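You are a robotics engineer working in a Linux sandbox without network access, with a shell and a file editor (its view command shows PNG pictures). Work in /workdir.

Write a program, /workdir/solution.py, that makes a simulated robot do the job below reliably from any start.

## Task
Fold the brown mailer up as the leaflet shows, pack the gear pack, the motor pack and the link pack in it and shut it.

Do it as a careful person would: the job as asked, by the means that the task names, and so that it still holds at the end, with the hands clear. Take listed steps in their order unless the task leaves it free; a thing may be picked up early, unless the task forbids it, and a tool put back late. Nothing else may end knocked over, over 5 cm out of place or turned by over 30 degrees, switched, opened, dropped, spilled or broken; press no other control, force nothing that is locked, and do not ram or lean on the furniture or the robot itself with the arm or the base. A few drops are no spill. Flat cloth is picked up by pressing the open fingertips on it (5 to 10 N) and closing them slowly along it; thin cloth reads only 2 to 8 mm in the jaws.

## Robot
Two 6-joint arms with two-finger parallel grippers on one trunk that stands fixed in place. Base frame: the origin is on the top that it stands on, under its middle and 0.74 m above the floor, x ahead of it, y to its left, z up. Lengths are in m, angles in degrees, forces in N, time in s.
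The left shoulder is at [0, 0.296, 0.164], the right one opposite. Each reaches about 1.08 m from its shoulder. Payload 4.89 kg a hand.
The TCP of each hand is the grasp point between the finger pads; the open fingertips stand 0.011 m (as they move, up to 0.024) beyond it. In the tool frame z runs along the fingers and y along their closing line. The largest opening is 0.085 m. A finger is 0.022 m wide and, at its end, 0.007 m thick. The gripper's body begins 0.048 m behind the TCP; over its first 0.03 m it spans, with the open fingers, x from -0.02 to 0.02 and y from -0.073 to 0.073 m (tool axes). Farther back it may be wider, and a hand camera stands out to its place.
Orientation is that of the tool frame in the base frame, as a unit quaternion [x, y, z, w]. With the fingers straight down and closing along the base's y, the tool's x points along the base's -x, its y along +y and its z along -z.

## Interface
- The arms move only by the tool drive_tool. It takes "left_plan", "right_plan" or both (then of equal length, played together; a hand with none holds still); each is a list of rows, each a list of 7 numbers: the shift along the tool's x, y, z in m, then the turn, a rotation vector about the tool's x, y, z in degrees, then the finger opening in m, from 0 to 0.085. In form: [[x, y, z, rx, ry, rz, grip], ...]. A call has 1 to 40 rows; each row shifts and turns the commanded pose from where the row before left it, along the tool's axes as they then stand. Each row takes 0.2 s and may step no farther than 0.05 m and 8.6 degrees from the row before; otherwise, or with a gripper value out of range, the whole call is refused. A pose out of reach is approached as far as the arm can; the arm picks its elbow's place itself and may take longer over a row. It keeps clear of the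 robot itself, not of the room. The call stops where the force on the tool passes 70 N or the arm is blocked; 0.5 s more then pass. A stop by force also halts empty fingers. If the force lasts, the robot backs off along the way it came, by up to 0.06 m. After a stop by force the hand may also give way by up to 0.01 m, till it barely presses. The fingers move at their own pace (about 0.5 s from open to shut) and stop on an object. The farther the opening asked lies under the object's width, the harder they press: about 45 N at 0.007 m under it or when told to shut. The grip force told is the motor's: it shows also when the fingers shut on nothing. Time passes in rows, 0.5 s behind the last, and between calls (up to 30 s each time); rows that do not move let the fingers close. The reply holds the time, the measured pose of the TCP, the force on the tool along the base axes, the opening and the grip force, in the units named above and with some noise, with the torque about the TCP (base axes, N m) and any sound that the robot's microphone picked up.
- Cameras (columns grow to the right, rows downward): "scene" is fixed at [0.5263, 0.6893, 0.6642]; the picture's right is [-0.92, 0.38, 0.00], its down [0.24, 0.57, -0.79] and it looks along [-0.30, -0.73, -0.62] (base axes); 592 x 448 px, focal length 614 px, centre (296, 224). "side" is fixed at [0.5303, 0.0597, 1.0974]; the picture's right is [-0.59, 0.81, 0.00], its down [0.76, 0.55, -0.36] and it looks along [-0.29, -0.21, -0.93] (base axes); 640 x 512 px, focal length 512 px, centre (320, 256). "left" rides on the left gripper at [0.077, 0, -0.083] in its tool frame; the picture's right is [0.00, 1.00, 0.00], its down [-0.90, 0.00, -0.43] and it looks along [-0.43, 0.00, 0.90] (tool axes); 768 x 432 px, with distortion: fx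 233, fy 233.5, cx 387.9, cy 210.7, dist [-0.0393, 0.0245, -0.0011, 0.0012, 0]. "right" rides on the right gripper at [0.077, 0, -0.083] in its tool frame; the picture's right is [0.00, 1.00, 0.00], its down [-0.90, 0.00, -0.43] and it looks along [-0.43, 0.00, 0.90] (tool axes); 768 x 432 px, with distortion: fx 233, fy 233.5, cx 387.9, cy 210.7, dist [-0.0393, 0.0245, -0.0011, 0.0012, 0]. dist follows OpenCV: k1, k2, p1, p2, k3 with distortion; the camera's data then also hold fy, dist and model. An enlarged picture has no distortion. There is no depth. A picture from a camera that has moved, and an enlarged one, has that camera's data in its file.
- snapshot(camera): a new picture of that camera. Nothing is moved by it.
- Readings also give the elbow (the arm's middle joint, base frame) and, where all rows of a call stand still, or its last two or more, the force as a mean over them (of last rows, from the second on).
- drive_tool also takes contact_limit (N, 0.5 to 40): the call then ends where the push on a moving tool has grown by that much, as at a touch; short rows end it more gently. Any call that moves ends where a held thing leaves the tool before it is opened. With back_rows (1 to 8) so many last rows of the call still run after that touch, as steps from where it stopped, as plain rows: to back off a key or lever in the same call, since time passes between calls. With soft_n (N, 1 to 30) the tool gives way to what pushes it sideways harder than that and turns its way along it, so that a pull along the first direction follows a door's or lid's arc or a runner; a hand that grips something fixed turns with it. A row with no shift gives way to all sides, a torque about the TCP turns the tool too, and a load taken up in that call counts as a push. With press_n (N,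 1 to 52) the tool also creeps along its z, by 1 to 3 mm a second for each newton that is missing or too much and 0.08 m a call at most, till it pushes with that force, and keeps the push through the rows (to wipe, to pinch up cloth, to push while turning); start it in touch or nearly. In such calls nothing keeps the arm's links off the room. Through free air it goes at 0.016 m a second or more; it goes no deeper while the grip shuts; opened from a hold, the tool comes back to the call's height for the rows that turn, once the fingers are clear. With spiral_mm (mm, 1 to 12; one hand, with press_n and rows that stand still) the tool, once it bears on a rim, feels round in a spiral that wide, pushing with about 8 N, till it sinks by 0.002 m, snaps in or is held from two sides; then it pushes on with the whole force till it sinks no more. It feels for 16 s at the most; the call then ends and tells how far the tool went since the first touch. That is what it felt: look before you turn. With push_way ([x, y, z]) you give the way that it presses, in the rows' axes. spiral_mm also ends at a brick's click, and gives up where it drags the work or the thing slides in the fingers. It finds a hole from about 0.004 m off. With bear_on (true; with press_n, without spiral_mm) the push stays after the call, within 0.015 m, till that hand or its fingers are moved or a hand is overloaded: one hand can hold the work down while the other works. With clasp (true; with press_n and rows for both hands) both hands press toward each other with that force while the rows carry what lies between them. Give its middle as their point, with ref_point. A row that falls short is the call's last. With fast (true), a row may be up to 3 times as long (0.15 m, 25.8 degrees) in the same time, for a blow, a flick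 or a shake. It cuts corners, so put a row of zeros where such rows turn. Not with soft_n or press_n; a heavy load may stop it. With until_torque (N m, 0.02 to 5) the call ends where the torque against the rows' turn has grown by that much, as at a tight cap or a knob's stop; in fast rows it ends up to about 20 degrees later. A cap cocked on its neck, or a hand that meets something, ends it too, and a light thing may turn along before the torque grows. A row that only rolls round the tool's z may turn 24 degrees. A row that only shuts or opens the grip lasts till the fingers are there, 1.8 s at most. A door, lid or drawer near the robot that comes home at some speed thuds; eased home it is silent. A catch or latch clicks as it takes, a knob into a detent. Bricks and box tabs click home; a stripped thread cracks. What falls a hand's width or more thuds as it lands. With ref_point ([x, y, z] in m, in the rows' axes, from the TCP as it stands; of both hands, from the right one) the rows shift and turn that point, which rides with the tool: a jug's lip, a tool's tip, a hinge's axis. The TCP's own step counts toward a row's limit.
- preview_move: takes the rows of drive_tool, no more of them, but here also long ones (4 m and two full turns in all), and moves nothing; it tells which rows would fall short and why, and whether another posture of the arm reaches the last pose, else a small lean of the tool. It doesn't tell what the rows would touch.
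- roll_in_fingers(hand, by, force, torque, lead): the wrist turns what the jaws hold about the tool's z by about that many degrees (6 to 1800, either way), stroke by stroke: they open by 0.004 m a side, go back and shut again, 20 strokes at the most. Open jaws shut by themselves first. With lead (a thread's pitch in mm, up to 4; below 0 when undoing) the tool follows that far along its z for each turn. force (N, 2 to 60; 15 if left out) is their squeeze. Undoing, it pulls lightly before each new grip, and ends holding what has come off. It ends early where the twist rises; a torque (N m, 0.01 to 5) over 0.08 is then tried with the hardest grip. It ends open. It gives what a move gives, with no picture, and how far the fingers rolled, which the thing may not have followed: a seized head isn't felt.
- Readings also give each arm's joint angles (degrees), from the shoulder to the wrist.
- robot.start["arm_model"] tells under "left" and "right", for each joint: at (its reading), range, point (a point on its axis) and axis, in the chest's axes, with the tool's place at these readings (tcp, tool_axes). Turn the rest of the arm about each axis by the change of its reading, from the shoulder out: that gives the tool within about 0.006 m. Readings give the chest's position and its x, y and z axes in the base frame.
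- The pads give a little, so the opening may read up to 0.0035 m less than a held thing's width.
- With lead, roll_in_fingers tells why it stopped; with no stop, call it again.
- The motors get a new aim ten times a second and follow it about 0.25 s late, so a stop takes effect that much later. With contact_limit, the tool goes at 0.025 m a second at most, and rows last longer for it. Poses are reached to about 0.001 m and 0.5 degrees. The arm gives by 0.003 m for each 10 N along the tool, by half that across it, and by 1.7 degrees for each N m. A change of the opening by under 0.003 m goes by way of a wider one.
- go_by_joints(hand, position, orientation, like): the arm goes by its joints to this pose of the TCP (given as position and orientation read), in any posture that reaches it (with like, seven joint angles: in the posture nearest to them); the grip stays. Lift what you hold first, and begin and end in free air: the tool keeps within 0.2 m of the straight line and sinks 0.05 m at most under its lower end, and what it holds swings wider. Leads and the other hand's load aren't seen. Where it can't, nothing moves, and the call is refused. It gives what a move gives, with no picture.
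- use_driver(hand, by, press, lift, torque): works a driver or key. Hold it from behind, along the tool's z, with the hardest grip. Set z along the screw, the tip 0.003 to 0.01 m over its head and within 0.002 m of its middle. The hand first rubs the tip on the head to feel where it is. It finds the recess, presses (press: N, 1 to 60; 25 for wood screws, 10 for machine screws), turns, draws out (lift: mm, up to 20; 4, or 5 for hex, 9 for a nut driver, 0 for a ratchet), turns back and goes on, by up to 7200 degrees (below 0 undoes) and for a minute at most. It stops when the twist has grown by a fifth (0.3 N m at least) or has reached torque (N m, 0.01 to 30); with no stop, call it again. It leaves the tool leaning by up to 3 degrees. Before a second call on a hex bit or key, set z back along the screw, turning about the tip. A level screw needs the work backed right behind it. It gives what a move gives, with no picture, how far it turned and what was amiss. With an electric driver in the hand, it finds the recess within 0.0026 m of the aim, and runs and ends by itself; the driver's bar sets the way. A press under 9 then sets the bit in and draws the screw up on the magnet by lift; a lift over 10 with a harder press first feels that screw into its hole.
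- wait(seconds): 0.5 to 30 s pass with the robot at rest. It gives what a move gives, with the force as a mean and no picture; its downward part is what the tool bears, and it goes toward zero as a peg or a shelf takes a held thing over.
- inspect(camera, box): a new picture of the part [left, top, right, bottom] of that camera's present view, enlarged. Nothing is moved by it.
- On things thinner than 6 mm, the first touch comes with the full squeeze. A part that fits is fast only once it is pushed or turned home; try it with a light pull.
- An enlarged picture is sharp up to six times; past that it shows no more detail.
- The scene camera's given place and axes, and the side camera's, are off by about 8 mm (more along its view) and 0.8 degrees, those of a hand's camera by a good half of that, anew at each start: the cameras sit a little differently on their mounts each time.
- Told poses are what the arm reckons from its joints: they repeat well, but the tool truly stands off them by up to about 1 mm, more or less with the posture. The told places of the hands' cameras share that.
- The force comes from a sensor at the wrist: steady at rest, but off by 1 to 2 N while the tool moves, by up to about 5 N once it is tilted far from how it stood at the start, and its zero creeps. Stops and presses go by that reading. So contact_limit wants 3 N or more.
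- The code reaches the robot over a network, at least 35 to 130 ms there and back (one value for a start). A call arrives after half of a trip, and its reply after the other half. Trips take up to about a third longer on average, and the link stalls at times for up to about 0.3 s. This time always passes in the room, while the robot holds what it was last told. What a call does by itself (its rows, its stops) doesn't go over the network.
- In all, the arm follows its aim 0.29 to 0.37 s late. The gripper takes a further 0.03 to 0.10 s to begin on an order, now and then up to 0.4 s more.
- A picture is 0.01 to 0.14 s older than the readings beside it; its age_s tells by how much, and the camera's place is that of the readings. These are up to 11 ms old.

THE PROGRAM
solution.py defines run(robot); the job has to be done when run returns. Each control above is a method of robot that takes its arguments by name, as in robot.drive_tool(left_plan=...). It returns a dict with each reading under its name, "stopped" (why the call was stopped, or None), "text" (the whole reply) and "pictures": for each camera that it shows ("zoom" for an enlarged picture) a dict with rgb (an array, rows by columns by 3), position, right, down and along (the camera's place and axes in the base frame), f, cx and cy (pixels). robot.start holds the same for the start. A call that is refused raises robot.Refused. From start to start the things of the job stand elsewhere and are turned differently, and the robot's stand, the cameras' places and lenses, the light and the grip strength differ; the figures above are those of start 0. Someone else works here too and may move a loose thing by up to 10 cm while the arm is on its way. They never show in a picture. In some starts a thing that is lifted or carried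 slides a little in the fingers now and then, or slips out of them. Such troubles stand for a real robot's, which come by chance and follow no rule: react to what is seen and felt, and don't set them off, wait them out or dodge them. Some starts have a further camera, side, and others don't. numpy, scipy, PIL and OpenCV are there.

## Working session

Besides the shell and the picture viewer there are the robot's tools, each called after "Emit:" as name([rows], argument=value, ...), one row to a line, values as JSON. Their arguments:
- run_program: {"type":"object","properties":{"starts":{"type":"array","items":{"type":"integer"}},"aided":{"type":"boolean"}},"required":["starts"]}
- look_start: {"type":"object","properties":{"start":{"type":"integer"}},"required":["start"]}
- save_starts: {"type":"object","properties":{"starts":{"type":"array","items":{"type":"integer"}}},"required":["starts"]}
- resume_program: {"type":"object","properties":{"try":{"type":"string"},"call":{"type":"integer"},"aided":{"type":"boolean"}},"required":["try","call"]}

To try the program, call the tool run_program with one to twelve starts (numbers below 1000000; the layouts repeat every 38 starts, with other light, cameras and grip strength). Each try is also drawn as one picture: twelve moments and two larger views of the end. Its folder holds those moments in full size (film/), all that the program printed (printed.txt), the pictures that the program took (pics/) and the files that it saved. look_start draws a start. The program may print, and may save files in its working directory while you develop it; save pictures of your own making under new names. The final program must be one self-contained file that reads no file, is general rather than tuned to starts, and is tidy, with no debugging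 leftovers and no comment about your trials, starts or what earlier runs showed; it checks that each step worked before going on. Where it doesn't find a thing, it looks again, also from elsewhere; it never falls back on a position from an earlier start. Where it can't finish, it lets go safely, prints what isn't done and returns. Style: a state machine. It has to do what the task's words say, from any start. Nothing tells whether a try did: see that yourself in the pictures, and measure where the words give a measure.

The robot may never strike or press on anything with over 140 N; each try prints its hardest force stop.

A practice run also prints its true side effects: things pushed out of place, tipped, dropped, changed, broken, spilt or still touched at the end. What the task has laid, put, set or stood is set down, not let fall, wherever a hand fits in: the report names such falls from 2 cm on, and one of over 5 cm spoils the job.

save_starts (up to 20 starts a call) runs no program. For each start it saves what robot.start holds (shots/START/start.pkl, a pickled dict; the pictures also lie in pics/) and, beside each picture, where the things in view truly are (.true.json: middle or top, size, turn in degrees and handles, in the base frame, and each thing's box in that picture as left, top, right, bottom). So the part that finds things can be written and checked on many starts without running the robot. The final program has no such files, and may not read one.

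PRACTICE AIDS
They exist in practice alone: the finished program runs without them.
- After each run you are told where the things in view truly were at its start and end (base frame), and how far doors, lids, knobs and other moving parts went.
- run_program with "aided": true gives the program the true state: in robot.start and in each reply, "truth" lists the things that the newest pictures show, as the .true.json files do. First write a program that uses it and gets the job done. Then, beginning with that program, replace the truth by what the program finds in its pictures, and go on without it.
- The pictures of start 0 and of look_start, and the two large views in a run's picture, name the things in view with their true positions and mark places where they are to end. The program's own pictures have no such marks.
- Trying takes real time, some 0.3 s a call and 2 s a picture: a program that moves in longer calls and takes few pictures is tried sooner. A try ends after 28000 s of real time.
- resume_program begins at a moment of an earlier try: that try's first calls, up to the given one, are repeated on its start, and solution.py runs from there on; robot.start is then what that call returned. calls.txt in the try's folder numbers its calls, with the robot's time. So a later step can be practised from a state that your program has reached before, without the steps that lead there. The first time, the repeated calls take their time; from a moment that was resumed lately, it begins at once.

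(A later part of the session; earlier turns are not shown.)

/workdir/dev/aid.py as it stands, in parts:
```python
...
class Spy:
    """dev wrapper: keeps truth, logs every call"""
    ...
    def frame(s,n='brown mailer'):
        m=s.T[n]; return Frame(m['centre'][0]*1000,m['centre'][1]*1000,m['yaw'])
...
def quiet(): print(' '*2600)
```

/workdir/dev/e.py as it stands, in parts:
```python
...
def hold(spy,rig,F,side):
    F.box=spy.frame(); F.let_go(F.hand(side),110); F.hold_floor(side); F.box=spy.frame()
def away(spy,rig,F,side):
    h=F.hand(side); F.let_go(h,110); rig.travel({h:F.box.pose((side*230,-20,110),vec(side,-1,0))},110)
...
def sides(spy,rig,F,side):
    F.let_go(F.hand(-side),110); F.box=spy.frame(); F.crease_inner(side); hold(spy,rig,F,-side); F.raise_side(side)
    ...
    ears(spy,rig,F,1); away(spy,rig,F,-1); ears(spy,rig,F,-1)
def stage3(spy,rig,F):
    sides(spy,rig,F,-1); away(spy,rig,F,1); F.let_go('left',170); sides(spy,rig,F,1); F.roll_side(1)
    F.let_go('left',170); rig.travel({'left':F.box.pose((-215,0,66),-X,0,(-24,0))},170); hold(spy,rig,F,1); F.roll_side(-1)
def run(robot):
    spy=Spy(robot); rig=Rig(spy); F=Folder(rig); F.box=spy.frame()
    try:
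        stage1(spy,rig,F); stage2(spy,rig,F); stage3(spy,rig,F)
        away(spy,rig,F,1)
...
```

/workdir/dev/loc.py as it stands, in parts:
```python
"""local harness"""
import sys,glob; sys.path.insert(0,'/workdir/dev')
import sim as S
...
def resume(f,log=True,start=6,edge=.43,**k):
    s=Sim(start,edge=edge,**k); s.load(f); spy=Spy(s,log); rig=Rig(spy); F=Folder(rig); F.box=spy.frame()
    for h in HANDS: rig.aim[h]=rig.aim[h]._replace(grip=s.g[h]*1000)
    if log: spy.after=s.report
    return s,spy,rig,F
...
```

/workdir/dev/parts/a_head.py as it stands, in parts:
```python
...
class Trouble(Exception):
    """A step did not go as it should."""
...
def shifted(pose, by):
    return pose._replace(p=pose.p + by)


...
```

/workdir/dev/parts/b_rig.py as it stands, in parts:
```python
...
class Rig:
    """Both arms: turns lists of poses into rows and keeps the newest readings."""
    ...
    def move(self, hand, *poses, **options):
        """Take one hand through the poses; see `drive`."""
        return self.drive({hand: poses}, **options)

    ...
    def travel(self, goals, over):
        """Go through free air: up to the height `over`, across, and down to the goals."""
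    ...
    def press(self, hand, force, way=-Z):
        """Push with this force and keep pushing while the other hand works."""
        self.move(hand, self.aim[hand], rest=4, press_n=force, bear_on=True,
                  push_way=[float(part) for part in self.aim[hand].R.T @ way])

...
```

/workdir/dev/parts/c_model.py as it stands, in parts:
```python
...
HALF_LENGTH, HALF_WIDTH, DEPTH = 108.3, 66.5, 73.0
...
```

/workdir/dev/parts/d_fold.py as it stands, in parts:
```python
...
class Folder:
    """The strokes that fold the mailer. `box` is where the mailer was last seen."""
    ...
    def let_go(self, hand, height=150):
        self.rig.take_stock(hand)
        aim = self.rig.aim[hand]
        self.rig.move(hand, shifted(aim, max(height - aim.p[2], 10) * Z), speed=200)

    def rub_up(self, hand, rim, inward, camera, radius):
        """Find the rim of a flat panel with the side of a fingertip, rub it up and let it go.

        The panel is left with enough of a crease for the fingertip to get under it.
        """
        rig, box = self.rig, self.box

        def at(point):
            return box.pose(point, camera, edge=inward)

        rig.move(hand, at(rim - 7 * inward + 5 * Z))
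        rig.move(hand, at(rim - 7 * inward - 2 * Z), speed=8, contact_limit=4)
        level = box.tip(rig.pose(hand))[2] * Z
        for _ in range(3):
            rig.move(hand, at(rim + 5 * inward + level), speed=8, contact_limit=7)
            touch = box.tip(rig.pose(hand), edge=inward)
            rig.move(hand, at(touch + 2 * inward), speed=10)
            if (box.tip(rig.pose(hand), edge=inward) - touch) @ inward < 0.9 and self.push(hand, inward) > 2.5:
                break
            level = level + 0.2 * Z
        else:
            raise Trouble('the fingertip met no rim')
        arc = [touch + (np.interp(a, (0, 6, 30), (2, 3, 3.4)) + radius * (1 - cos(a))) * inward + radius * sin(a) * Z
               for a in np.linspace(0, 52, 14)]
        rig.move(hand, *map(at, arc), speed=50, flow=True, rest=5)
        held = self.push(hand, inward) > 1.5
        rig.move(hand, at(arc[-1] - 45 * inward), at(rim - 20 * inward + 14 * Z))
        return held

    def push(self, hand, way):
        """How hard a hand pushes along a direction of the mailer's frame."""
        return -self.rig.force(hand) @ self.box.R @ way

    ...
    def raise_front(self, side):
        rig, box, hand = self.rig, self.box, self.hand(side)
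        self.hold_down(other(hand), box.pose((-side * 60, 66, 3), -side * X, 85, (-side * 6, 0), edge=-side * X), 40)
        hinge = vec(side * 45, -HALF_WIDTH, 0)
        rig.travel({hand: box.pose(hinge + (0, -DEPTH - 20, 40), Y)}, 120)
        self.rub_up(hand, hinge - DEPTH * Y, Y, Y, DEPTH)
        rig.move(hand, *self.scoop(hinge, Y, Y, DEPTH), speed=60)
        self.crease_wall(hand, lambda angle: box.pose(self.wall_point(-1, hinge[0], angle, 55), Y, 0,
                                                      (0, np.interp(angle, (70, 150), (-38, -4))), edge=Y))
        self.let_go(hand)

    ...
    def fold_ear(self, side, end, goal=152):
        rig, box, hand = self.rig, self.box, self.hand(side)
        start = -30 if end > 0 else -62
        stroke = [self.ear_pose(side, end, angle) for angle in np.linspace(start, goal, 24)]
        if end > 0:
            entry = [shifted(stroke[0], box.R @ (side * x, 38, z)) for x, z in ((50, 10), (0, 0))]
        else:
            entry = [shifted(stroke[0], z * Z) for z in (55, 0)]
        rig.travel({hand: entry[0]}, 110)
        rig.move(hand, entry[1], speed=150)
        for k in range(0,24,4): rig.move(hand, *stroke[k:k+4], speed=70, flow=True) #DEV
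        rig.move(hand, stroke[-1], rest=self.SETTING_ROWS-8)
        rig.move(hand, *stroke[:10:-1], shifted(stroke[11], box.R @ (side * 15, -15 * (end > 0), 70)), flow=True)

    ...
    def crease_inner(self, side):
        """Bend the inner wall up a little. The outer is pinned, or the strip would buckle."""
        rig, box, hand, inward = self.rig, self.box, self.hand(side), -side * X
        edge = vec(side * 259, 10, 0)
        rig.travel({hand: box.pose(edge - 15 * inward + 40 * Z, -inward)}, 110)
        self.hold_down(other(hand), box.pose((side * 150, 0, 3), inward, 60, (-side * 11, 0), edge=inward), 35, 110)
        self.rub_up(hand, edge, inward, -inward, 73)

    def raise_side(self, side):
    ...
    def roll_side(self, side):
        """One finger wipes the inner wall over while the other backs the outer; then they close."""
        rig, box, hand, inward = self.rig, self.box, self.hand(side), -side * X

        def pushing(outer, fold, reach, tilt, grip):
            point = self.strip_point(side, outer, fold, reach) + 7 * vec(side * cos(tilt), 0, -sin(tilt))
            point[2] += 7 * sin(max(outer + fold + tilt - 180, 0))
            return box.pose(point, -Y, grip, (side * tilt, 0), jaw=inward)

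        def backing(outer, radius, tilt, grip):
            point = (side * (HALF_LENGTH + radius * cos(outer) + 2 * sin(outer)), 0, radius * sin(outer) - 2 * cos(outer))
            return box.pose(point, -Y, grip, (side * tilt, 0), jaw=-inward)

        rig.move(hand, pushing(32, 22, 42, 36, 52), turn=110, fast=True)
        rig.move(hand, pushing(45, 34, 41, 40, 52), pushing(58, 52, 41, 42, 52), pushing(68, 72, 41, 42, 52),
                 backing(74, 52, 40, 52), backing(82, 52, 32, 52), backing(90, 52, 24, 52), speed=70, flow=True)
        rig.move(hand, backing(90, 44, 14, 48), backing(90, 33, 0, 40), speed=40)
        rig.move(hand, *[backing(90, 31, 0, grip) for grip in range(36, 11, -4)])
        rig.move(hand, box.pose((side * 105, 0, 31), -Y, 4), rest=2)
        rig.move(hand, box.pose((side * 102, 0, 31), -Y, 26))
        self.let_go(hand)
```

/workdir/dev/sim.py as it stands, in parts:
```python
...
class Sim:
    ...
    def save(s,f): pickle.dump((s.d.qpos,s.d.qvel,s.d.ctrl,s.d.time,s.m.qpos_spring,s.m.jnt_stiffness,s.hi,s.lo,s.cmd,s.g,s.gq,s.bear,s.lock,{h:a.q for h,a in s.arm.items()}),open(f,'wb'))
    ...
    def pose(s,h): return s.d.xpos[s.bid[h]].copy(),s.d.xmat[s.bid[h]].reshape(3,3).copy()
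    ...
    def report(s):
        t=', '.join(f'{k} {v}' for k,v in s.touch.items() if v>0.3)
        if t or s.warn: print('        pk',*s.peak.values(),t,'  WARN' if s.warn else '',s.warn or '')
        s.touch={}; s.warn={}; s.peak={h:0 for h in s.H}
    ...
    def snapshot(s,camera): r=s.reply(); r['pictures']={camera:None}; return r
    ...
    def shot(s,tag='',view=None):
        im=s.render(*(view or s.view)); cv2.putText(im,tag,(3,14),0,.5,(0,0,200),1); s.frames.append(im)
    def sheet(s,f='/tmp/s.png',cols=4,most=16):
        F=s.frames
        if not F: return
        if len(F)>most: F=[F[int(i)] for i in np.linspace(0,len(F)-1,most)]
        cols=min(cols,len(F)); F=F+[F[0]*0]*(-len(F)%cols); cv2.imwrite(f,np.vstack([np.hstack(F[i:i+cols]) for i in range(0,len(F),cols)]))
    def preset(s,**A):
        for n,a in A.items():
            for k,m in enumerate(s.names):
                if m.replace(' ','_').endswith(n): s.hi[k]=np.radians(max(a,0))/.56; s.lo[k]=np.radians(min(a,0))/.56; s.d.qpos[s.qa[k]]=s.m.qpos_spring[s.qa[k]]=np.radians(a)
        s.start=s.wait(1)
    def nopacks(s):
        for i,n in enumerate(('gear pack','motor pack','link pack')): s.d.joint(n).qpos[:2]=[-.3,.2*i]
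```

View /workdir/runs/014_start34/film.png

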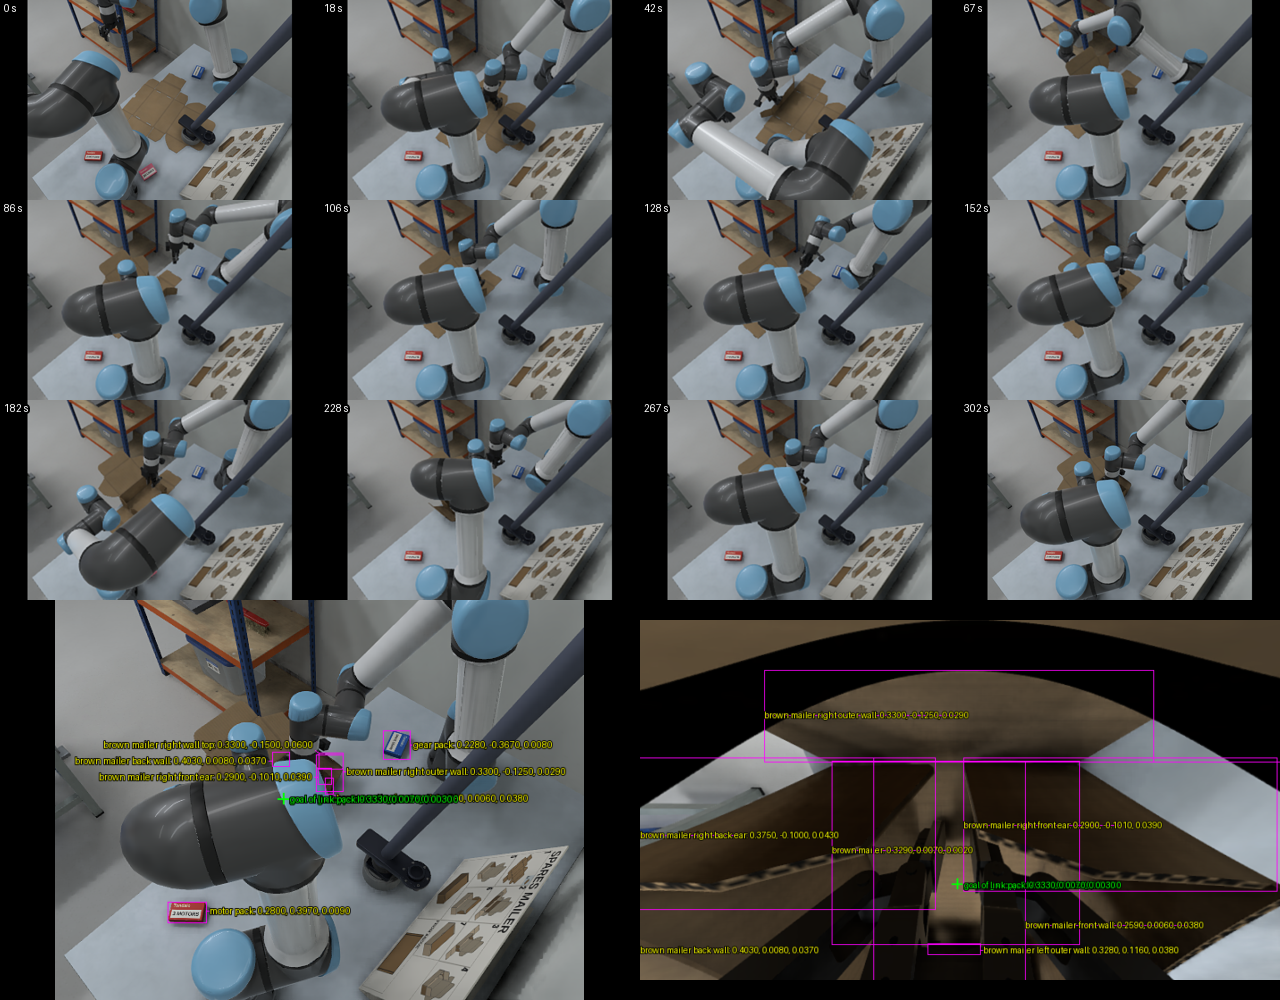

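```bash
cd /workdir && cat > dev/e2.py <<'E'

def run(robot):
    spy=Spy(robot); rig=Rig(spy); F=Folder(rig); F.box=box=spy.frame()
    rig.aim['left']=rig.aim['left']._replace(grip=4)
    try:
        def A(y,z,lean,grip=12): return box.pose((-104,y,z),-Y,grip,(0,-lean))
        rig.move('left',A(0,31,0),rest=1)
        rig.move('left',A(12,30,18),A(32,32,35),flow=True)
        spy.snapshot(camera='scene'); spy.snapshot(camera='left')
        rig.move('left',A(32,12,35),contact_limit=6,speed=10)
        for f in(15,30,45):
            rig.press('left',f)
        rig.move('left',rig.aim['left']._replace(grip=4),rest=3)
        print(rig.reading.get('heard'))
        rig.move('left',shifted(rig.aim['left']._replace(grip=26),box.R@(3,0,10)),rest=3)
        F.let_go('left')
        spy.snapshot(camera='left')
    except Trouble as e: print('TROUBLE',e)
    quiet()
E
dev/build dev/e2.py
```

```text
629 solution.py
```

Emit:
resume_program(try="014_start19", call=150, aided=true)

```text
start 19: the program ran to its end; ended at 307 s after 13 calls; force stops 0; side effects: order is still touched; picture: runs/016_start19/film.png
truly, at the start (base frame, m): brown mailer middle [0.294, 0.0, 0.002], turned 101.0 degrees; gear pack middle [0.261, -0.406, 0.008], turned 73.0 degrees; brown mailer inside top [0.29, -0.001, 0.003], turned 101.0 degrees; motor pack middle [0.108, 0.204, 0.009], turned 45.0 degrees; link pack middle [0.272, 0.443, 0.008], turned 160.0 degrees; brown mailer left front ear middle [0.42, -0.113, 0.002], turned to -0.0 degrees (shut 90.0, open 0.0); brown mailer front wall middle [0.395, 0.02, 0.002], turned to 0.0 degrees (shut 90.0, open 0.0); brown mailer right front ear middle [0.368, 0.152, 0.002], turned to -0.0 degrees (shut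 90.0, open 0.0); brown mailer left outer wall middle [0.322, -0.143, 0.002], turned to 0.0 degrees (shut 90.0, open 0.0); brown mailer left wall top middle [0.33, -0.182, 0.002], turned to 0.0 degrees (shut 90.0, open 0.0); brown mailer left inner wall middle [0.338, -0.22, 0.002], turned to 0.0 degrees (shut 90.0, open 0.0); brown mailer right inner wall middle [0.251, 0.22, 0.002], turned to 0.0 degrees (shut 90.0, open 0.0); brown mailer right wall top middle [0.258, 0.181, 0.002], turned to 0.0 degrees (shut 90.0, open 0.0); brown mailer right outer wall middle [0.266, 0.142, 0.002], turned to -0.0 degrees (shut 90.0, open 0.0)
truly, at the end (base frame, m): brown mailer middle [0.33, -0.003, 0.002], turned -91.0 degrees; gear pack middle [0.261, -0.406, 0.008], turned 73.0 degrees; brown mailer inside top [0.334, -0.003, 0.003], turned -91.0 degrees; motor pack middle [0.108, 0.204, 0.009], turned 45.0 degrees; link pack middle [0.272, 0.443, 0.008], turned 160.0 degrees; brown mailer right front ear middle [0.289, -0.109, 0.039], turned to 85.7 degrees (shut 90.0, open 0.0); brown mailer right back ear middle [0.37, -0.111, 0.04], turned to 85.0 degrees (shut 90.0, open 0.0); brown mailer right outer wall middle [0.328, -0.135, 0.029], turned to 49.5 degrees (shut 90.0, open 0.0); brown mailer left inner wall middle [0.332, 0.117, 0.076], turned to 70.6 degrees (shut 90.0, open 0.0); brown mailer front wall middle [0.261, -0.002, 0.038], turned to 85.6 degrees (shut 90.0, open 0.0); brown mailer back wall middle [0.402, -0.004, 0.038], turned to 82.2 degrees (shut 90.0, open 0.0); brown mailer right inner wall middle [0.328, -0.132, 0.086], turned to 65.6 degrees (shut 90.0, open 0.0); brown mailer left wall top middle [0.333, 0.151, 0.062], turned to 40.5 degrees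 (shut 90.0, open 0.0); brown mailer left back ear middle [0.374, 0.104, 0.04], turned to 84.2 degrees (shut 90.0, open 0.0); brown mailer left lid wing middle [0.461, 0.119, 0.114], turned to 0.1 degrees (shut 90.0, open 0.0); brown mailer left front ear middle [0.293, 0.105, 0.039], turned to 85.9 degrees (shut 90.0, open 0.0)
truly, parts that move: brown mailer left front ear turns from 90 (shut) to 0 (open) degrees: -0 at the start, -0 to 92 on the way, 85.9 at the end; brown mailer front wall turns from 90 (shut) to 0 (open) degrees: 0 at the start, 0 to 85.6 on the way, 85.6 at the end; brown mailer right front ear turns from 90 (shut) to 0 (open) degrees: -0 at the start, -0 to 85.8 on the way, 85.7 at the end; brown mailer left outer wall turns from 90 (shut) to 0 (open) degrees: 0 at the start, 0 to 90.4 on the way, 51.2 at the end; brown mailer left wall top turns from 90 (shut) to 0 (open) degrees: 0 at the start, 0 to 78.5 on the way, 40.5 at the end; brown mailer left inner wall turns from 90 (shut) to 0 (open) degrees: 0 at the start, 0 to 121.7 on the way, 70.6 at the end; brown mailer right inner wall turns from 90 (shut) to 0 (open) degrees: 0 at the start, 0 to 65.7 on the way, 65.6 at the end; brown mailer right wall top turns from 90 (shut) to 0 (open) degrees: 0 at the start, 0 to 0 on the way, 0 at the end
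```

```bash
cd /workdir && cat dev/p; cat runs/016_start19/printed.txt | cut -c1-260 | grep -v '^ *$'; ls runs/016_start19/pics
```

```text
#!/bin/bash
d=$(ls -d /workdir/runs/*/ | tail -${1:-1}); for x in $d; do echo "== $x"; sed 's/ *$//' $x/printed.txt | cut -c1-${W:-420} | grep -v '^$'; done
1 293s run L(-103.9,-0.2,30.7) F(0,-1,2) w12   | brown(328,-3,2,-90,0) gear (261,-406,8,73,0) motor(108,204,9,45,0) link (272,443,8,160,0) LIW=119 LOW=90 LWT=56 LFE=90 RFE=86 RBE=85 ROW=50 FW=86 BW=82 RIW=66
2 295s run L(-104.2,27.6,32.2) F(-1,0,2) w13   | brown(330,-3,2,-91,0) LIW=121 LWT=55
5 296s run L(-104.3,27.4,28.8) F(-0,1,-2) w12 TOUCH  | LWT=55 L=-45
6 298s run L(-104.2,27.7,24.8) F(-2,1,15) w13   | LIW=117 LWT=59
7 300s run L(-103.8,27.2,23.5) F(-2,1,28) w13   | LIW=108 LWT=68 BW=83
8 302s run L(-104.2,26.8,22.7) F(-4,-3,45) w13   | LIW=106 LWT=70
9 303s run L(-105.4,26.6,22.3) F(-5,-4,46) w11   | LIW=109
None
10 305s run L(-102.1,27.4,22.9) F(-8,3,17) w26   | LIW=90 LWT=78 LFE=92 BW=84
11 306s let_go L(-99.5,26.2,125.6) F(-1,1,0) w26   | LIW=71 LOW=51 LWT=40 LFE=86 BW=82
12 307s let_go L(-102.1,27.2,130.4) F(-0,1,0) w26   | 
188_scene.json
188_scene.png
189_left.json
189_left.png
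198_left.json
198_left.png
```

```bash
cd /workdir && cat > dev/e2.py <<'E'

def run(robot):
    spy=Spy(robot); rig=Rig(spy); F=Folder(rig); F.box=box=spy.frame()
    rig.aim['left']=rig.aim['left']._replace(grip=4)
    try:
        def A(y,z,lean,grip=14): return box.pose((-104,y,z),-Y,grip,(0,-lean))
        rig.press('right',30)
        rig.move('left',A(0,31,0),rest=1)
        rig.move('left',A(12,30,18),A(30,30,35),flow=True)
        rig.move('left',shifted(A(30,28,35,9.5),box.R@(-1.5,0,0)),rest=1)
        for f in(25,50):
            rig.press('left',f)
        for g in(8,6.5,4,10,7):
            if rig.clicks: break
            rig.aim['left']=rig.aim['left']._replace(grip=g); rig.press('left',50)
        rig.move('left',shifted(rig.aim['left']._replace(grip=14),box.R@(1,0,15)),rest=3)
        rig.move('left',shifted(rig.aim['left']._replace(grip=26),box.R@(3,0,10)),rest=3)
        F.let_go('left')
    except Trouble as e: print('TROUBLE',e)
    quiet()
E
dev/build dev/e2.py
```

```text
630 solution.py
```

Emit:
resume_program(try="014_start19", call=150, aided=true)

```text
start 19: the program ran to its end; ended at 308 s after 11 calls; force stops 0; side effects: order is still touched; picture: runs/017_start19/film.png
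truly, at the start (base frame, m): brown mailer middle [0.294, 0.0, 0.002], turned 101.0 degrees; gear pack middle [0.261, -0.406, 0.008], turned 73.0 degrees; brown mailer inside top [0.29, -0.001, 0.003], turned 101.0 degrees; motor pack middle [0.108, 0.204, 0.009], turned 45.0 degrees; link pack middle [0.272, 0.443, 0.008], turned 160.0 degrees; brown mailer left front ear middle [0.42, -0.113, 0.002], turned to -0.0 degrees (shut 90.0, open 0.0); brown mailer front wall middle [0.395, 0.02, 0.002], turned to 0.0 degrees (shut 90.0, open 0.0); brown mailer right front ear middle [0.368, 0.152, 0.002], turned to -0.0 degrees (shut 90.0, open 0.0); brown mailer left outer wall middle [0.322, -0.143, 0.002], turned to 0.0 degrees (shut 90.0, open 0.0); brown mailer left wall top middle [0.33, -0.182, 0.002], turned to 0.0 degrees (shut 90.0, open 0.0); brown mailer left inner wall middle [0.338, -0.22, 0.002], turned to 0.0 degrees (shut 90.0, open 0.0); brown mailer right inner wall middle [0.251, 0.22, 0.002], turned to 0.0 degrees (shut 90.0, open 0.0); brown mailer right wall top middle [0.258, 0.181, 0.002], turned to 0.0 degrees (shut 90.0, open 0.0); brown mailer right outer wall middle [0.266, 0.142, 0.002], turned to -0.0 degrees (shut 90.0, open 0.0)
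truly, at the end (base frame, m): brown mailer middle [0.328, -0.003, 0.002], turned -90.0 degrees; gear pack middle [0.261, -0.406, 0.008], turned 73.0 degrees; brown mailer inside top [0.332, -0.003, 0.003], turned -90.0 degrees; motor pack middle [0.108, 0.204, 0.009], turned 45.0 degrees; link pack middle [0.272, 0.443, 0.008], turned 160.0 degrees; brown mailer right front ear middle [0.289, -0.11, 0.039], turned to 85.8 degrees (shut 90.0, open 0.0); brown mailer right back ear middle [0.368, -0.11, 0.039], turned to 85.1 degrees (shut 90.0, open 0.0); brown mailer right outer wall middle [0.328, -0.135, 0.03], turned to 49.9 degrees (shut 90.0, open 0.0); brown mailer left wall top middle [0.329, 0.103, 0.075], turned to 87.2 degrees (shut 90.0, open 0.0); brown mailer back wall middle [0.398, -0.003, 0.038], turned to 84.5 degrees (shut 90.0, open 0.0); brown mailer front wall middle [0.259, -0.002, 0.038], turned to 85.7 degrees (shut 90.0, open 0.0); brown mailer right inner wall middle [0.328, -0.131, 0.086], turned to 65.7 degrees (shut 90.0, open 0.0); brown mailer left inner wall middle [0.329, 0.099, 0.039], turned to 92.2 degrees (shut 90.0, open 0.0); brown mailer left outer wall middle [0.329, 0.106, 0.038], turned to 89.6 degrees (shut 90.0, open 0.0); brown mailer left lid wing middle [0.453, 0.121, 0.116], turned to 0.1 degrees (shut 90.0, open 0.0); brown mailer left front ear middle [0.29, 0.103, 0.039], turned to 89.6 degrees (shut 90.0, open 0.0)
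truly, parts that move: brown mailer left front ear turns from 90 (shut) to 0 (open) degrees: -0 at the start, -0 to 90 on the way, 89.6 at the end; brown mailer front wall turns from 90 (shut) to 0 (open) degrees: 0 at the start, 0 to 85.7 on the way, 85.7 at the end; brown mailer right front ear turns from 90 (shut) to 0 (open) degrees: -0 at the start, -0 to 85.8 on the way, 85.8 at the end; brown mailer left outer wall turns from 90 (shut) to 0 (open) degrees: 0 at the start, 0 to 90.4 on the way, 89.6 at the end; brown mailer left wall top turns from 90 (shut) to 0 (open) degrees: 0 at the start, 0 to 88 on the way, 87.2 at the end; brown mailer left inner wall turns from 90 (shut) to 0 (open) degrees: 0 at the start, 0 to 121.7 on the way, 92.2 at the end; brown mailer right inner wall turns from 90 (shut) to 0 (open) degrees: 0 at the start, 0 to 65.7 on the way, 65.7 at the end; brown mailer right wall top turns from 90 (shut) to 0 (open) degrees: 0 at the start, 0 to 0 on the way, 0 at the end
```

```bash
cd /workdir && W=200 dev/p
```

```text
== /workdir/runs/017_start19/
1 294s run R(55.2,0.9,3.5) F(4,-2,30) w31   | brown(328,-3,2,-90,0) gear (261,-406,8,73,0) motor(108,204,9,45,0) link (272,443,8,160,0) LIW=121 LOW=90 LWT=58 LFE=90 RFE=86 RBE=85 ROW=50 FW=86 BW=83 RI
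2 295s run L(-103.6,-0.1,30.3) F(1,0,0) w14   | LIW=118 LWT=55
3 297s run L(-103.5,29.3,30.0) F(0,-1,1) w14   | LIW=121 LWT=53
4 298s run L(-105.6,29.5,29.2) F(-0,-1,4) w10   | LWT=58
5 299s run L(-105.8,29.7,24.8) F(-5,2,24) w10   | LIW=117 LWT=63
6 301s run L(-105.7,29.0,22.2) F(-4,-2,48) w10   | LIW=102 LWT=78 BW=84
7 303s run L(-105.8,28.7,21.0) F(-4,-1,50) w10  heard: click, click | LIW=92 LWT=88 BW=84
8 304s run L(-104.2,30.1,22.1) F(-1,4,10) w14   |
9 305s run L(-104.3,27.4,33.3) F(-1,1,0) w14   | LOW=90 LWT=87
10 307s run L(-101.5,27.2,43.5) F(-1,1,0) w26   |
11 308s let_go L(-101.3,27.6,131.0) F(-0,1,0) w26   |
```

```bash
cd /workdir
python3 - <<'E'
import re
p='/workdir/dev/parts/d_fold.py'; s=open(p).read()
s=s.replace('''        for k in range(0,24,4): rig.move(hand, *stroke[k:k+4], speed=70, flow=True) #DEV
        rig.move(hand, stroke[-1], rest=self.SETTING_ROWS-8)
''','''        rig.move(hand, *stroke, speed=70, flow=True, rest=self.SETTING_ROWS)
''')
i=s.index("        rig.move(hand, *[backing(90, 31, 0, grip)")
s=s[:i]+'''        rig.move(hand, *[backing(90, 31, 0, grip) for grip in range(34, 13, -4)], rest=1)
        if rig.pose(hand).grip > 20:
            raise Trouble('the inner wall does not come down')

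    def seat_side(self, side):
        """Keep the rolled wall between the fingers and press its tabs home with the edge of the palm."""
        rig, box, hand = self.rig, self.box, self.hand(side)

        def astride(x, y, z, tilt, grip):
            return box.pose((side * x, y, z), -Y, grip, (0, -tilt))

        rig.move(hand, astride(104, 12, 30, 18, 14), astride(104, 30, 30, 35, 14), flow=True)
        rig.move(hand, astride(105.5, 30, 28, 35, 9.5), rest=1)
        clicks = rig.clicks
        for grip in (9.5, 8, 6.5, 10, 7, 4):
            rig.aim[hand] = rig.aim[hand]._replace(grip=grip)
            rig.press(hand, 50)
            if rig.clicks > clicks:
                break
        rig.move(hand, astride(104.5, 30, 34, 35, 14), astride(102, 30, 40, 35, 26))
        return rig.clicks > clicks

    def hold_ears(self, side):
        """Press on the two ears of a side and draw them together: that sets front and back upright."""
        rig, hand = self.rig, self.hand(side)

        def at(height, grip):
            return self.box.pose((side * 107, 0, height), side * X, grip)

        rig.travel({hand: at(100, 72)}, 150)
        rig.move(hand, at(80, 72))
        rig.move(hand, at(73, 72), *[at(73 - k, 72 - 4 * k) for k in range(1, 8)], speed=15)
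        rig.press(hand, 15)
'''
open(p,'w').write(s)
E
cat > /tmp/t15.py <<'E'
import sys; sys.path.insert(0,'/workdir/dev')
from loc import *
exec(open('/workdir/dev/e.py').read())
s,spy,rig,F=resume('/tmp/st3.pkl',log=False,start=34)
sides(spy,rig,F,-1); away(spy,rig,F,1); F.let_go('left',170); sides(spy,rig,F,1); s.report(); s.save('/tmp/st3b.pkl')
spy.log=True;spy.after=s.report
F.let_go('left',110); F.hold_ears(-1); s.shot('',(0,20)); F.roll_side(1); s.shot('',(0,20)); print(F.seat_side(1)); s.shot('',(80,20)); s.sheet()
E
python3 /tmp/t15.py | cut -c1-230
```

```text
        pk 33.0 33.0 right pada|base 7.1, right padb|base 7.1, right pada|left outer wall 8.2, right padb|left outer wall 8.2, left pada|table 0.4, left padb|table 0.7, left pada|left inner wall 8.5, left padb|left inner wall 8.5,
40 221s let_go L(-55.1,0.0,86.7) F(-0,0,0) w30   | brown(323,0,2,-91,0) gear (-300,0,8,108,0) motor(-300,200,8,-139,0) link (-300,400,8,-103,0) FW=91 BW=89 L=-48 LFE=88 LBE=87 LOW=46 LWT=3 LIW=26 RFE=88 RBE=87 ROW=46 RWT=3 RIW=26
        pk 8.2 0 left pada|base 2.7, left padb|base 2.7  
41 223s hold_ears L(-106.6,0.0,100.0) F(-0,0,-0) w72   | 
42 224s hold_ears L(-106.6,0.0,80.0) F(0,0,-0) w72   | 
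43 226s hold_ears L(-106.5,0.2,69.4) F(-0,0,11) w44   | FW=92 BW=92 LBE=89 RBE=89
        pk 12.3 0 left pada|left back ear 3.4, left padb|left front ear 4.6  
44 228s hold_ears L(-106.5,0.2,69.3) F(-0,-0,15) w44   | brown(323,0,1,-91,0)
        pk 15.2 0 left padb|left front ear 6.2, left pada|left back ear 4.6  
45 229s roll_side R(228.6,-0.1,58.0) F(-0,0,0) w52   | 
        pk 15.4 2.0 left padb|left front ear 6.2, left pada|left back ear 4.6  
46 232s roll_side R(87.3,-0.1,63.1) F(1,-0,1) w52   | RFE=90 RBE=90 ROW=90 RWT=23 RIW=79
        pk 15.3 6.1 left padb|left front ear 6.3, left pada|left back ear 4.7, right pada|right inner wall 1.0  
47 233s roll_side R(90.7,-0.1,33.5) F(-1,0,2) w40   | RWT=34 RIW=112
        pk 15.3 7.9 left padb|left front ear 6.5, left pada|left back ear 4.5, right pada|right inner wall 1.0, right padb|right outer wall 3.2  
48 235s roll_side R(103.0,-0.1,30.8) F(-3,0,-1) w14   | brown(323,0,2,-91,0) ROW=90 RWT=44 RIW=129
        pk 15.9 10.7 left padb|left front ear 7.6, left pada|left back ear 7.8, right pada|right inner wall 1.9, right padb|right outer wall 4.0  
49 237s seat_side R(103.7,27.5,30.2) F(-2,-0,0) w14   | brown(324,-1,1,-91,0) RWT=47 RIW=127
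        pk 15.7 3.9 left padb|left front ear 6.8, left pada|left back ear 4.7, right pada|right inner wall 3.5  
50 238s seat_side R(104.9,27.5,28.1) F(-3,-0,0) w10   | RWT=53 RIW=126
        pk 14.9 5.3 left padb|left front ear 6.8, left pada|left back ear 4.1, right pada|right inner wall 3.7, right padb|right outer wall 3.5  
51 239s seat_side R(105.2,24.9,14.9) F(-0,-0,29) w10   | RWT=69 RIW=111
        pk 15.5 30.1 left padb|left front ear 6.8, left pada|left back ear 4.4, right pada|right inner wall 3.2, right padb|right outer wall 2.6, right palm|right wall top 28.2  
52 240s seat_side R(105.3,21.4,8.8) F(1,-1,41) w9  chest axes click | RWT=91 RIW=89
        pk 15.6 42.6 left padb|left front ear 6.8, left pada|left back ear 4.2, right padb|right outer wall 7.1, right palm|right wall top 31.3, right pada|right inner wall 6.2  
53 242s seat_side R(102.2,26.4,40.0) F(0,-0,0) w26   | brown(325,-1,1,-90,0) ROW=90 RWT=90 RIW=90
        pk 15.9 6.2 left padb|left front ear 8.2, left pada|left back ear 8.0, right padb|right outer wall 5.9, right palm|right wall top 18.0, right pada|right inner wall 10.2  
True
```

```bash
cd /workdir && python3 - <<'E'
p='/workdir/dev/parts/d_fold.py'; s=open(p).read()
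s=s.replace('''        held = self.push(hand, inward) > 1.5
        rig.move(hand, at(arc[-1] - 45 * inward), at(rim - 20 * inward + 14 * Z))
        return held
''','''        held = self.push(hand, inward) > 2.5
        rig.move(hand, at(arc[-1] - 45 * inward), at(rim - 20 * inward + 25 * Z))
        return held, touch

    def pry(self, hand, rim, inward, camera):
        """Where the rim slipped off early: slide one finger under it and bend the panel farther."""
        def at(ahead, height):
            return self.box.pose(rim + ahead * inward + height * Z, camera, 45, -42 * inward[:2], jaw=-inward)

        self.rig.travel({hand: at(-18, 30)}, 70)
        self.rig.move(hand, at(-12, 6))
        if self.rig.move(hand, at(12, 6), speed=20, contact_limit=9):
            self.rig.move(hand, at(-18, 30))
            raise Trouble('the finger did not get under the rim')
        self.rig.move(hand, at(21, 20), at(28, 35), at(37, 45), speed=60, flow=True, rest=6)
        self.rig.move(hand, at(-25, 45))
''')
s=s.replace('''        self.rub_up(hand, hinge - DEPTH * Y, Y, Y, DEPTH)
        rig.move(hand, *self.scoop(hinge, Y, Y, DEPTH), speed=60)
''','''        held, rim = self.rub_up(hand, hinge - DEPTH * Y, Y, Y, DEPTH)
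        scoop = self.scoop(hinge, Y, Y, DEPTH)
        if not held:
            self.pry(hand, rim, Y, side * X)
            rig.travel({hand: scoop[0]}, 70)
        rig.move(hand, *scoop, speed=60)
''')
s=s.replace('''        self.rub_up(hand, edge, inward, -inward, 73)
''','''        held, rim = self.rub_up(hand, edge, inward, -inward, 73)
        if not held:
            self.pry(hand, rim, inward, -Y)
            rig.travel({hand: box.pose(edge - 25 * inward + 25 * Z, -inward)}, 70)
''')
open(p,'w').write(s)
p='/workdir/dev/e.py'; s=open(p).read()
i=s.index('def stage3'); j=s.index('def run')
s=s[:i]+'''def stage3(spy,rig,F):
    sides(spy,rig,F,-1); away(spy,rig,F,1); F.let_go('left',170); sides(spy,rig,F,1)
    F.let_go('left',110); F.hold_ears(-1); F.roll_side(1); print(F.seat_side(1))
    rig.move('left',rig.aim['left']._replace(grip=60)); F.let_go('left',170); F.box=spy.frame()
    rig.travel({'left':F.box.pose((-215,0,66),-X,0,(-24,0))},170); hold(spy,rig,F,1); F.roll_side(-1); print(F.seat_side(-1))
    F.let_go('left',170); F.let_go('right',170)
'''+s[j:].replace('        away(spy,rig,F,1)\n','')
open(p,'w').write(s)
E
cat > /tmp/t16.py <<'E'
import sys; sys.path.insert(0,'/workdir/dev')
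from loc import *
exec(open('/workdir/dev/e.py').read())
s=Sim(34,edge=.43); s.nopacks(); spy=Spy(s,True); spy.after=s.report; rig=Rig(spy); F=Folder(rig); F.box=spy.frame()
def fake(hand,rim,*a):
    s.preset(front_wall=7); return False,rim
F.rub_up=fake
rig.travel({'left':F.box.pose((120,-160,150),Y)},150)
F.raise_front(1)
E
python3 /tmp/t16.py | cut -c1-200; python3 /tmp/t12.py | tail -32 | cut -c1-200
```

```text
1 2s <module> L(120.0,-160.0,150.0) F(0,-0,-0) w0   | brown(260,-1,2,99,0) gear (-300,0,8,108,0) motor(-300,200,8,-139,0) link (-300,400,8,-103,0)
2 4s hold_down R(-49.1,66.0,34.2) F(0,0,-0) w85   | 
3 5s hold_down R(-49.1,66.0,6.2) F(0,0,-0) w85   | 
4 7s hold_down R(-49.3,66.0,3.5) F(2,0,37) w86   | 
        pk 0 36.8 right padb|base 9.3, right pada|back wall 9.2  
5 8s raise_front L(45.1,-159.5,40.0) F(-0,0,-0) w0   | 
        pk 18.8 36.6 right padb|base 9.2, right pada|back wall 9.2  
6 12s pry L(45.1,-140.8,45.1) F(0,0,-0) w45   | FW=6
        pk 3.4 36.4 right padb|base 9.2, right pada|back wall 9.2  
7 13s pry L(45.1,-134.8,21.1) F(-0,0,-0) w45   | 
        pk 4.2 36.4 right padb|base 9.1, right pada|back wall 9.2  
8 14s pry L(45.1,-111.1,21.1) F(0,-1,-0) w45   | FW=14
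        pk 1.6 36.4 right padb|base 9.2, right pada|back wall 9.2, left pada|front wall 0.9  
9 17s pry L(45.1,-86.1,59.8) F(0,-1,-2) w45   | FW=51
        pk 6.5 36.4 right padb|base 9.2, left pada|front wall 1.8, right pada|back wall 9.2  
10 18s pry L(45.1,-147.9,60.1) F(-0,-0,0) w45   | FW=24
        pk 6.1 36.4 right padb|base 9.2, left pada|front wall 1.1, right pada|back wall 9.2  
11 20s raise_front L(45.1,-158.1,7.7) F(-0,0,-0) w0   | 
        pk 13.2 36.4 right padb|base 9.2, right pada|back wall 9.2  
12 22s raise_front L(45.1,-111.2,34.3) F(0,-2,-1) w0   | FW=50
        pk 3.9 36.4 right padb|base 9.2, right pada|back wall 9.2, left pada|front wall 0.5, left padb|front wall 1.2  
13 29s crease_wall L(45.0,-24.9,15.8) F(0,-2,10) w0   | brown(259,-1,1,99,0) FW=166 LFE=-90 RFE=-90
        pk 18.0 36.4 right padb|base 9.2, left pada|front wall 4.3, left padb|front wall 4.6, right pada|back wall 9.2  
14 31s crease_wall L(44.8,-94.4,46.7) F(0,0,0) w0   | brown(259,-1,2,99,0) FW=94 LFE=-48 RFE=-48
        pk 9.7 36.4 right padb|base 9.1, left pada|front wall 2.6, left padb|front wall 2.7, right pada|back wall 9.2  
15 32s let_go L(44.8,-94.4,130.9) F(-0,-0,0) w0   | 
        pk 10.1 36.4 right padb|base 9.1, right pada|back wall 9.2  
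True
127 257s stage3 L(-107.3,-0.7,73.2) F(-0,-1,2) w60   | brown(323,0,2,-91,0) FW=90 BW=85 LFE=88
        pk 6.8 0 left padb|left front ear 5.6, left pada|left back ear 2.7  
128 258s let_go L(-107.2,-0.5,151.1) F(-0,-0,0) w60   | BW=87 LBE=85
        pk 11.6 0 left pada|left back ear 0.7  
129 260s stage3 L(-215.0,0.1,65.4) F(0,-0,-0) w0   | 
130 260s let_go R(102.2,26.5,90.7) F(-0,-0,0) w26   | 
131 263s hold_down R(55.0,0.0,34.0) F(-0,-0,-0) w30   | 
132 264s hold_down R(55.0,0.0,6.0) F(-0,-0,-0) w30   | 
133 266s hold_down R(55.2,-0.0,3.7) F(-1,-0,28) w30   | brown(323,0,1,-91,0) FW=91
        pk 0 28.3 right pada|base 7.1, right padb|base 7.1  
134 267s roll_side L(-228.1,0.1,57.3) F(0,0,0) w52   | LFE=88
        pk 1.9 28.2 right pada|base 7.1, right padb|base 7.0  
135 270s roll_side L(-86.8,0.1,62.4) F(-1,-0,1) w52   | LFE=90 LBE=90 LOW=89 LWT=23 LIW=80
        pk 6.1 28.2 right pada|base 7.1, right padb|base 7.0, left padb|left inner wall 1.6  
136 271s roll_side L(-90.5,0.0,33.0) F(-1,0,2) w40   | brown(323,-1,1,-91,0) LWT=32 LIW=114
        pk 10.8 28.1 right pada|base 7.2, right padb|base 7.2, left pada|left outer wall 3.7, left padb|left inner wall 1.6  
137 273s roll_side L(-102.9,0.0,30.2) F(3,-0,-0) w14   | brown(323,0,1,-91,0) LOW=90 LWT=44 LIW=128
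        pk 13.0 28.2 right pada|base 7.1, right padb|base 7.1, left pada|left outer wall 4.8, left padb|left inner wall 1.9  
138 275s seat_side L(-103.5,29.7,29.5) F(2,-0,0) w14   | brown(323,0,1,-92,0) LWT=48 LIW=127
        pk 4.0 28.2 right pada|base 7.2, right padb|base 7.0, left padb|left inner wall 3.4  
139 276s seat_side L(-104.9,29.7,27.4) F(3,-0,0) w10   | LWT=53 LIW=125
        pk 6.5 28.2 right pada|base 7.2, right padb|base 7.0, left padb|left inner wall 3.3, left pada|left outer wall 4.0  
140 277s seat_side L(-105.1,27.2,13.0) F(1,-1,24) w10  chest axes click | LWT=91 LIW=90
        pk 26.8 28.7 right pada|base 7.5, right padb|base 7.3, left padb|left inner wall 3.0, left palm|left wall top 24.0, left pada|left outer wall 3.0  
141 278s seat_side L(-101.8,29.7,40.0) F(-0,-0,0) w26   | LWT=90
        pk 3.1 28.2 right pada|base 7.4, right padb|base 7.1, left palm|left wall top 9.1, left padb|left inner wall 1.6, left pada|left outer wall 2.8  
True
142 279s let_go L(-101.8,29.7,150.7) F(0,-0,0) w26   | 
        pk 13.1 28.2 right pada|base 7.1, right padb|base 7.0  
143 281s let_go R(55.5,-0.0,146.7) F(0,0,0) w30   | brown(323,0,2,-92,0)
        pk 0 10.5 right pada|base 2.7, right padb|base 2.6  
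```

```bash
cd /workdir && cp dev/e.py dev/e_full.py && dev/build dev/e.py
```

```text
697 solution.py
```

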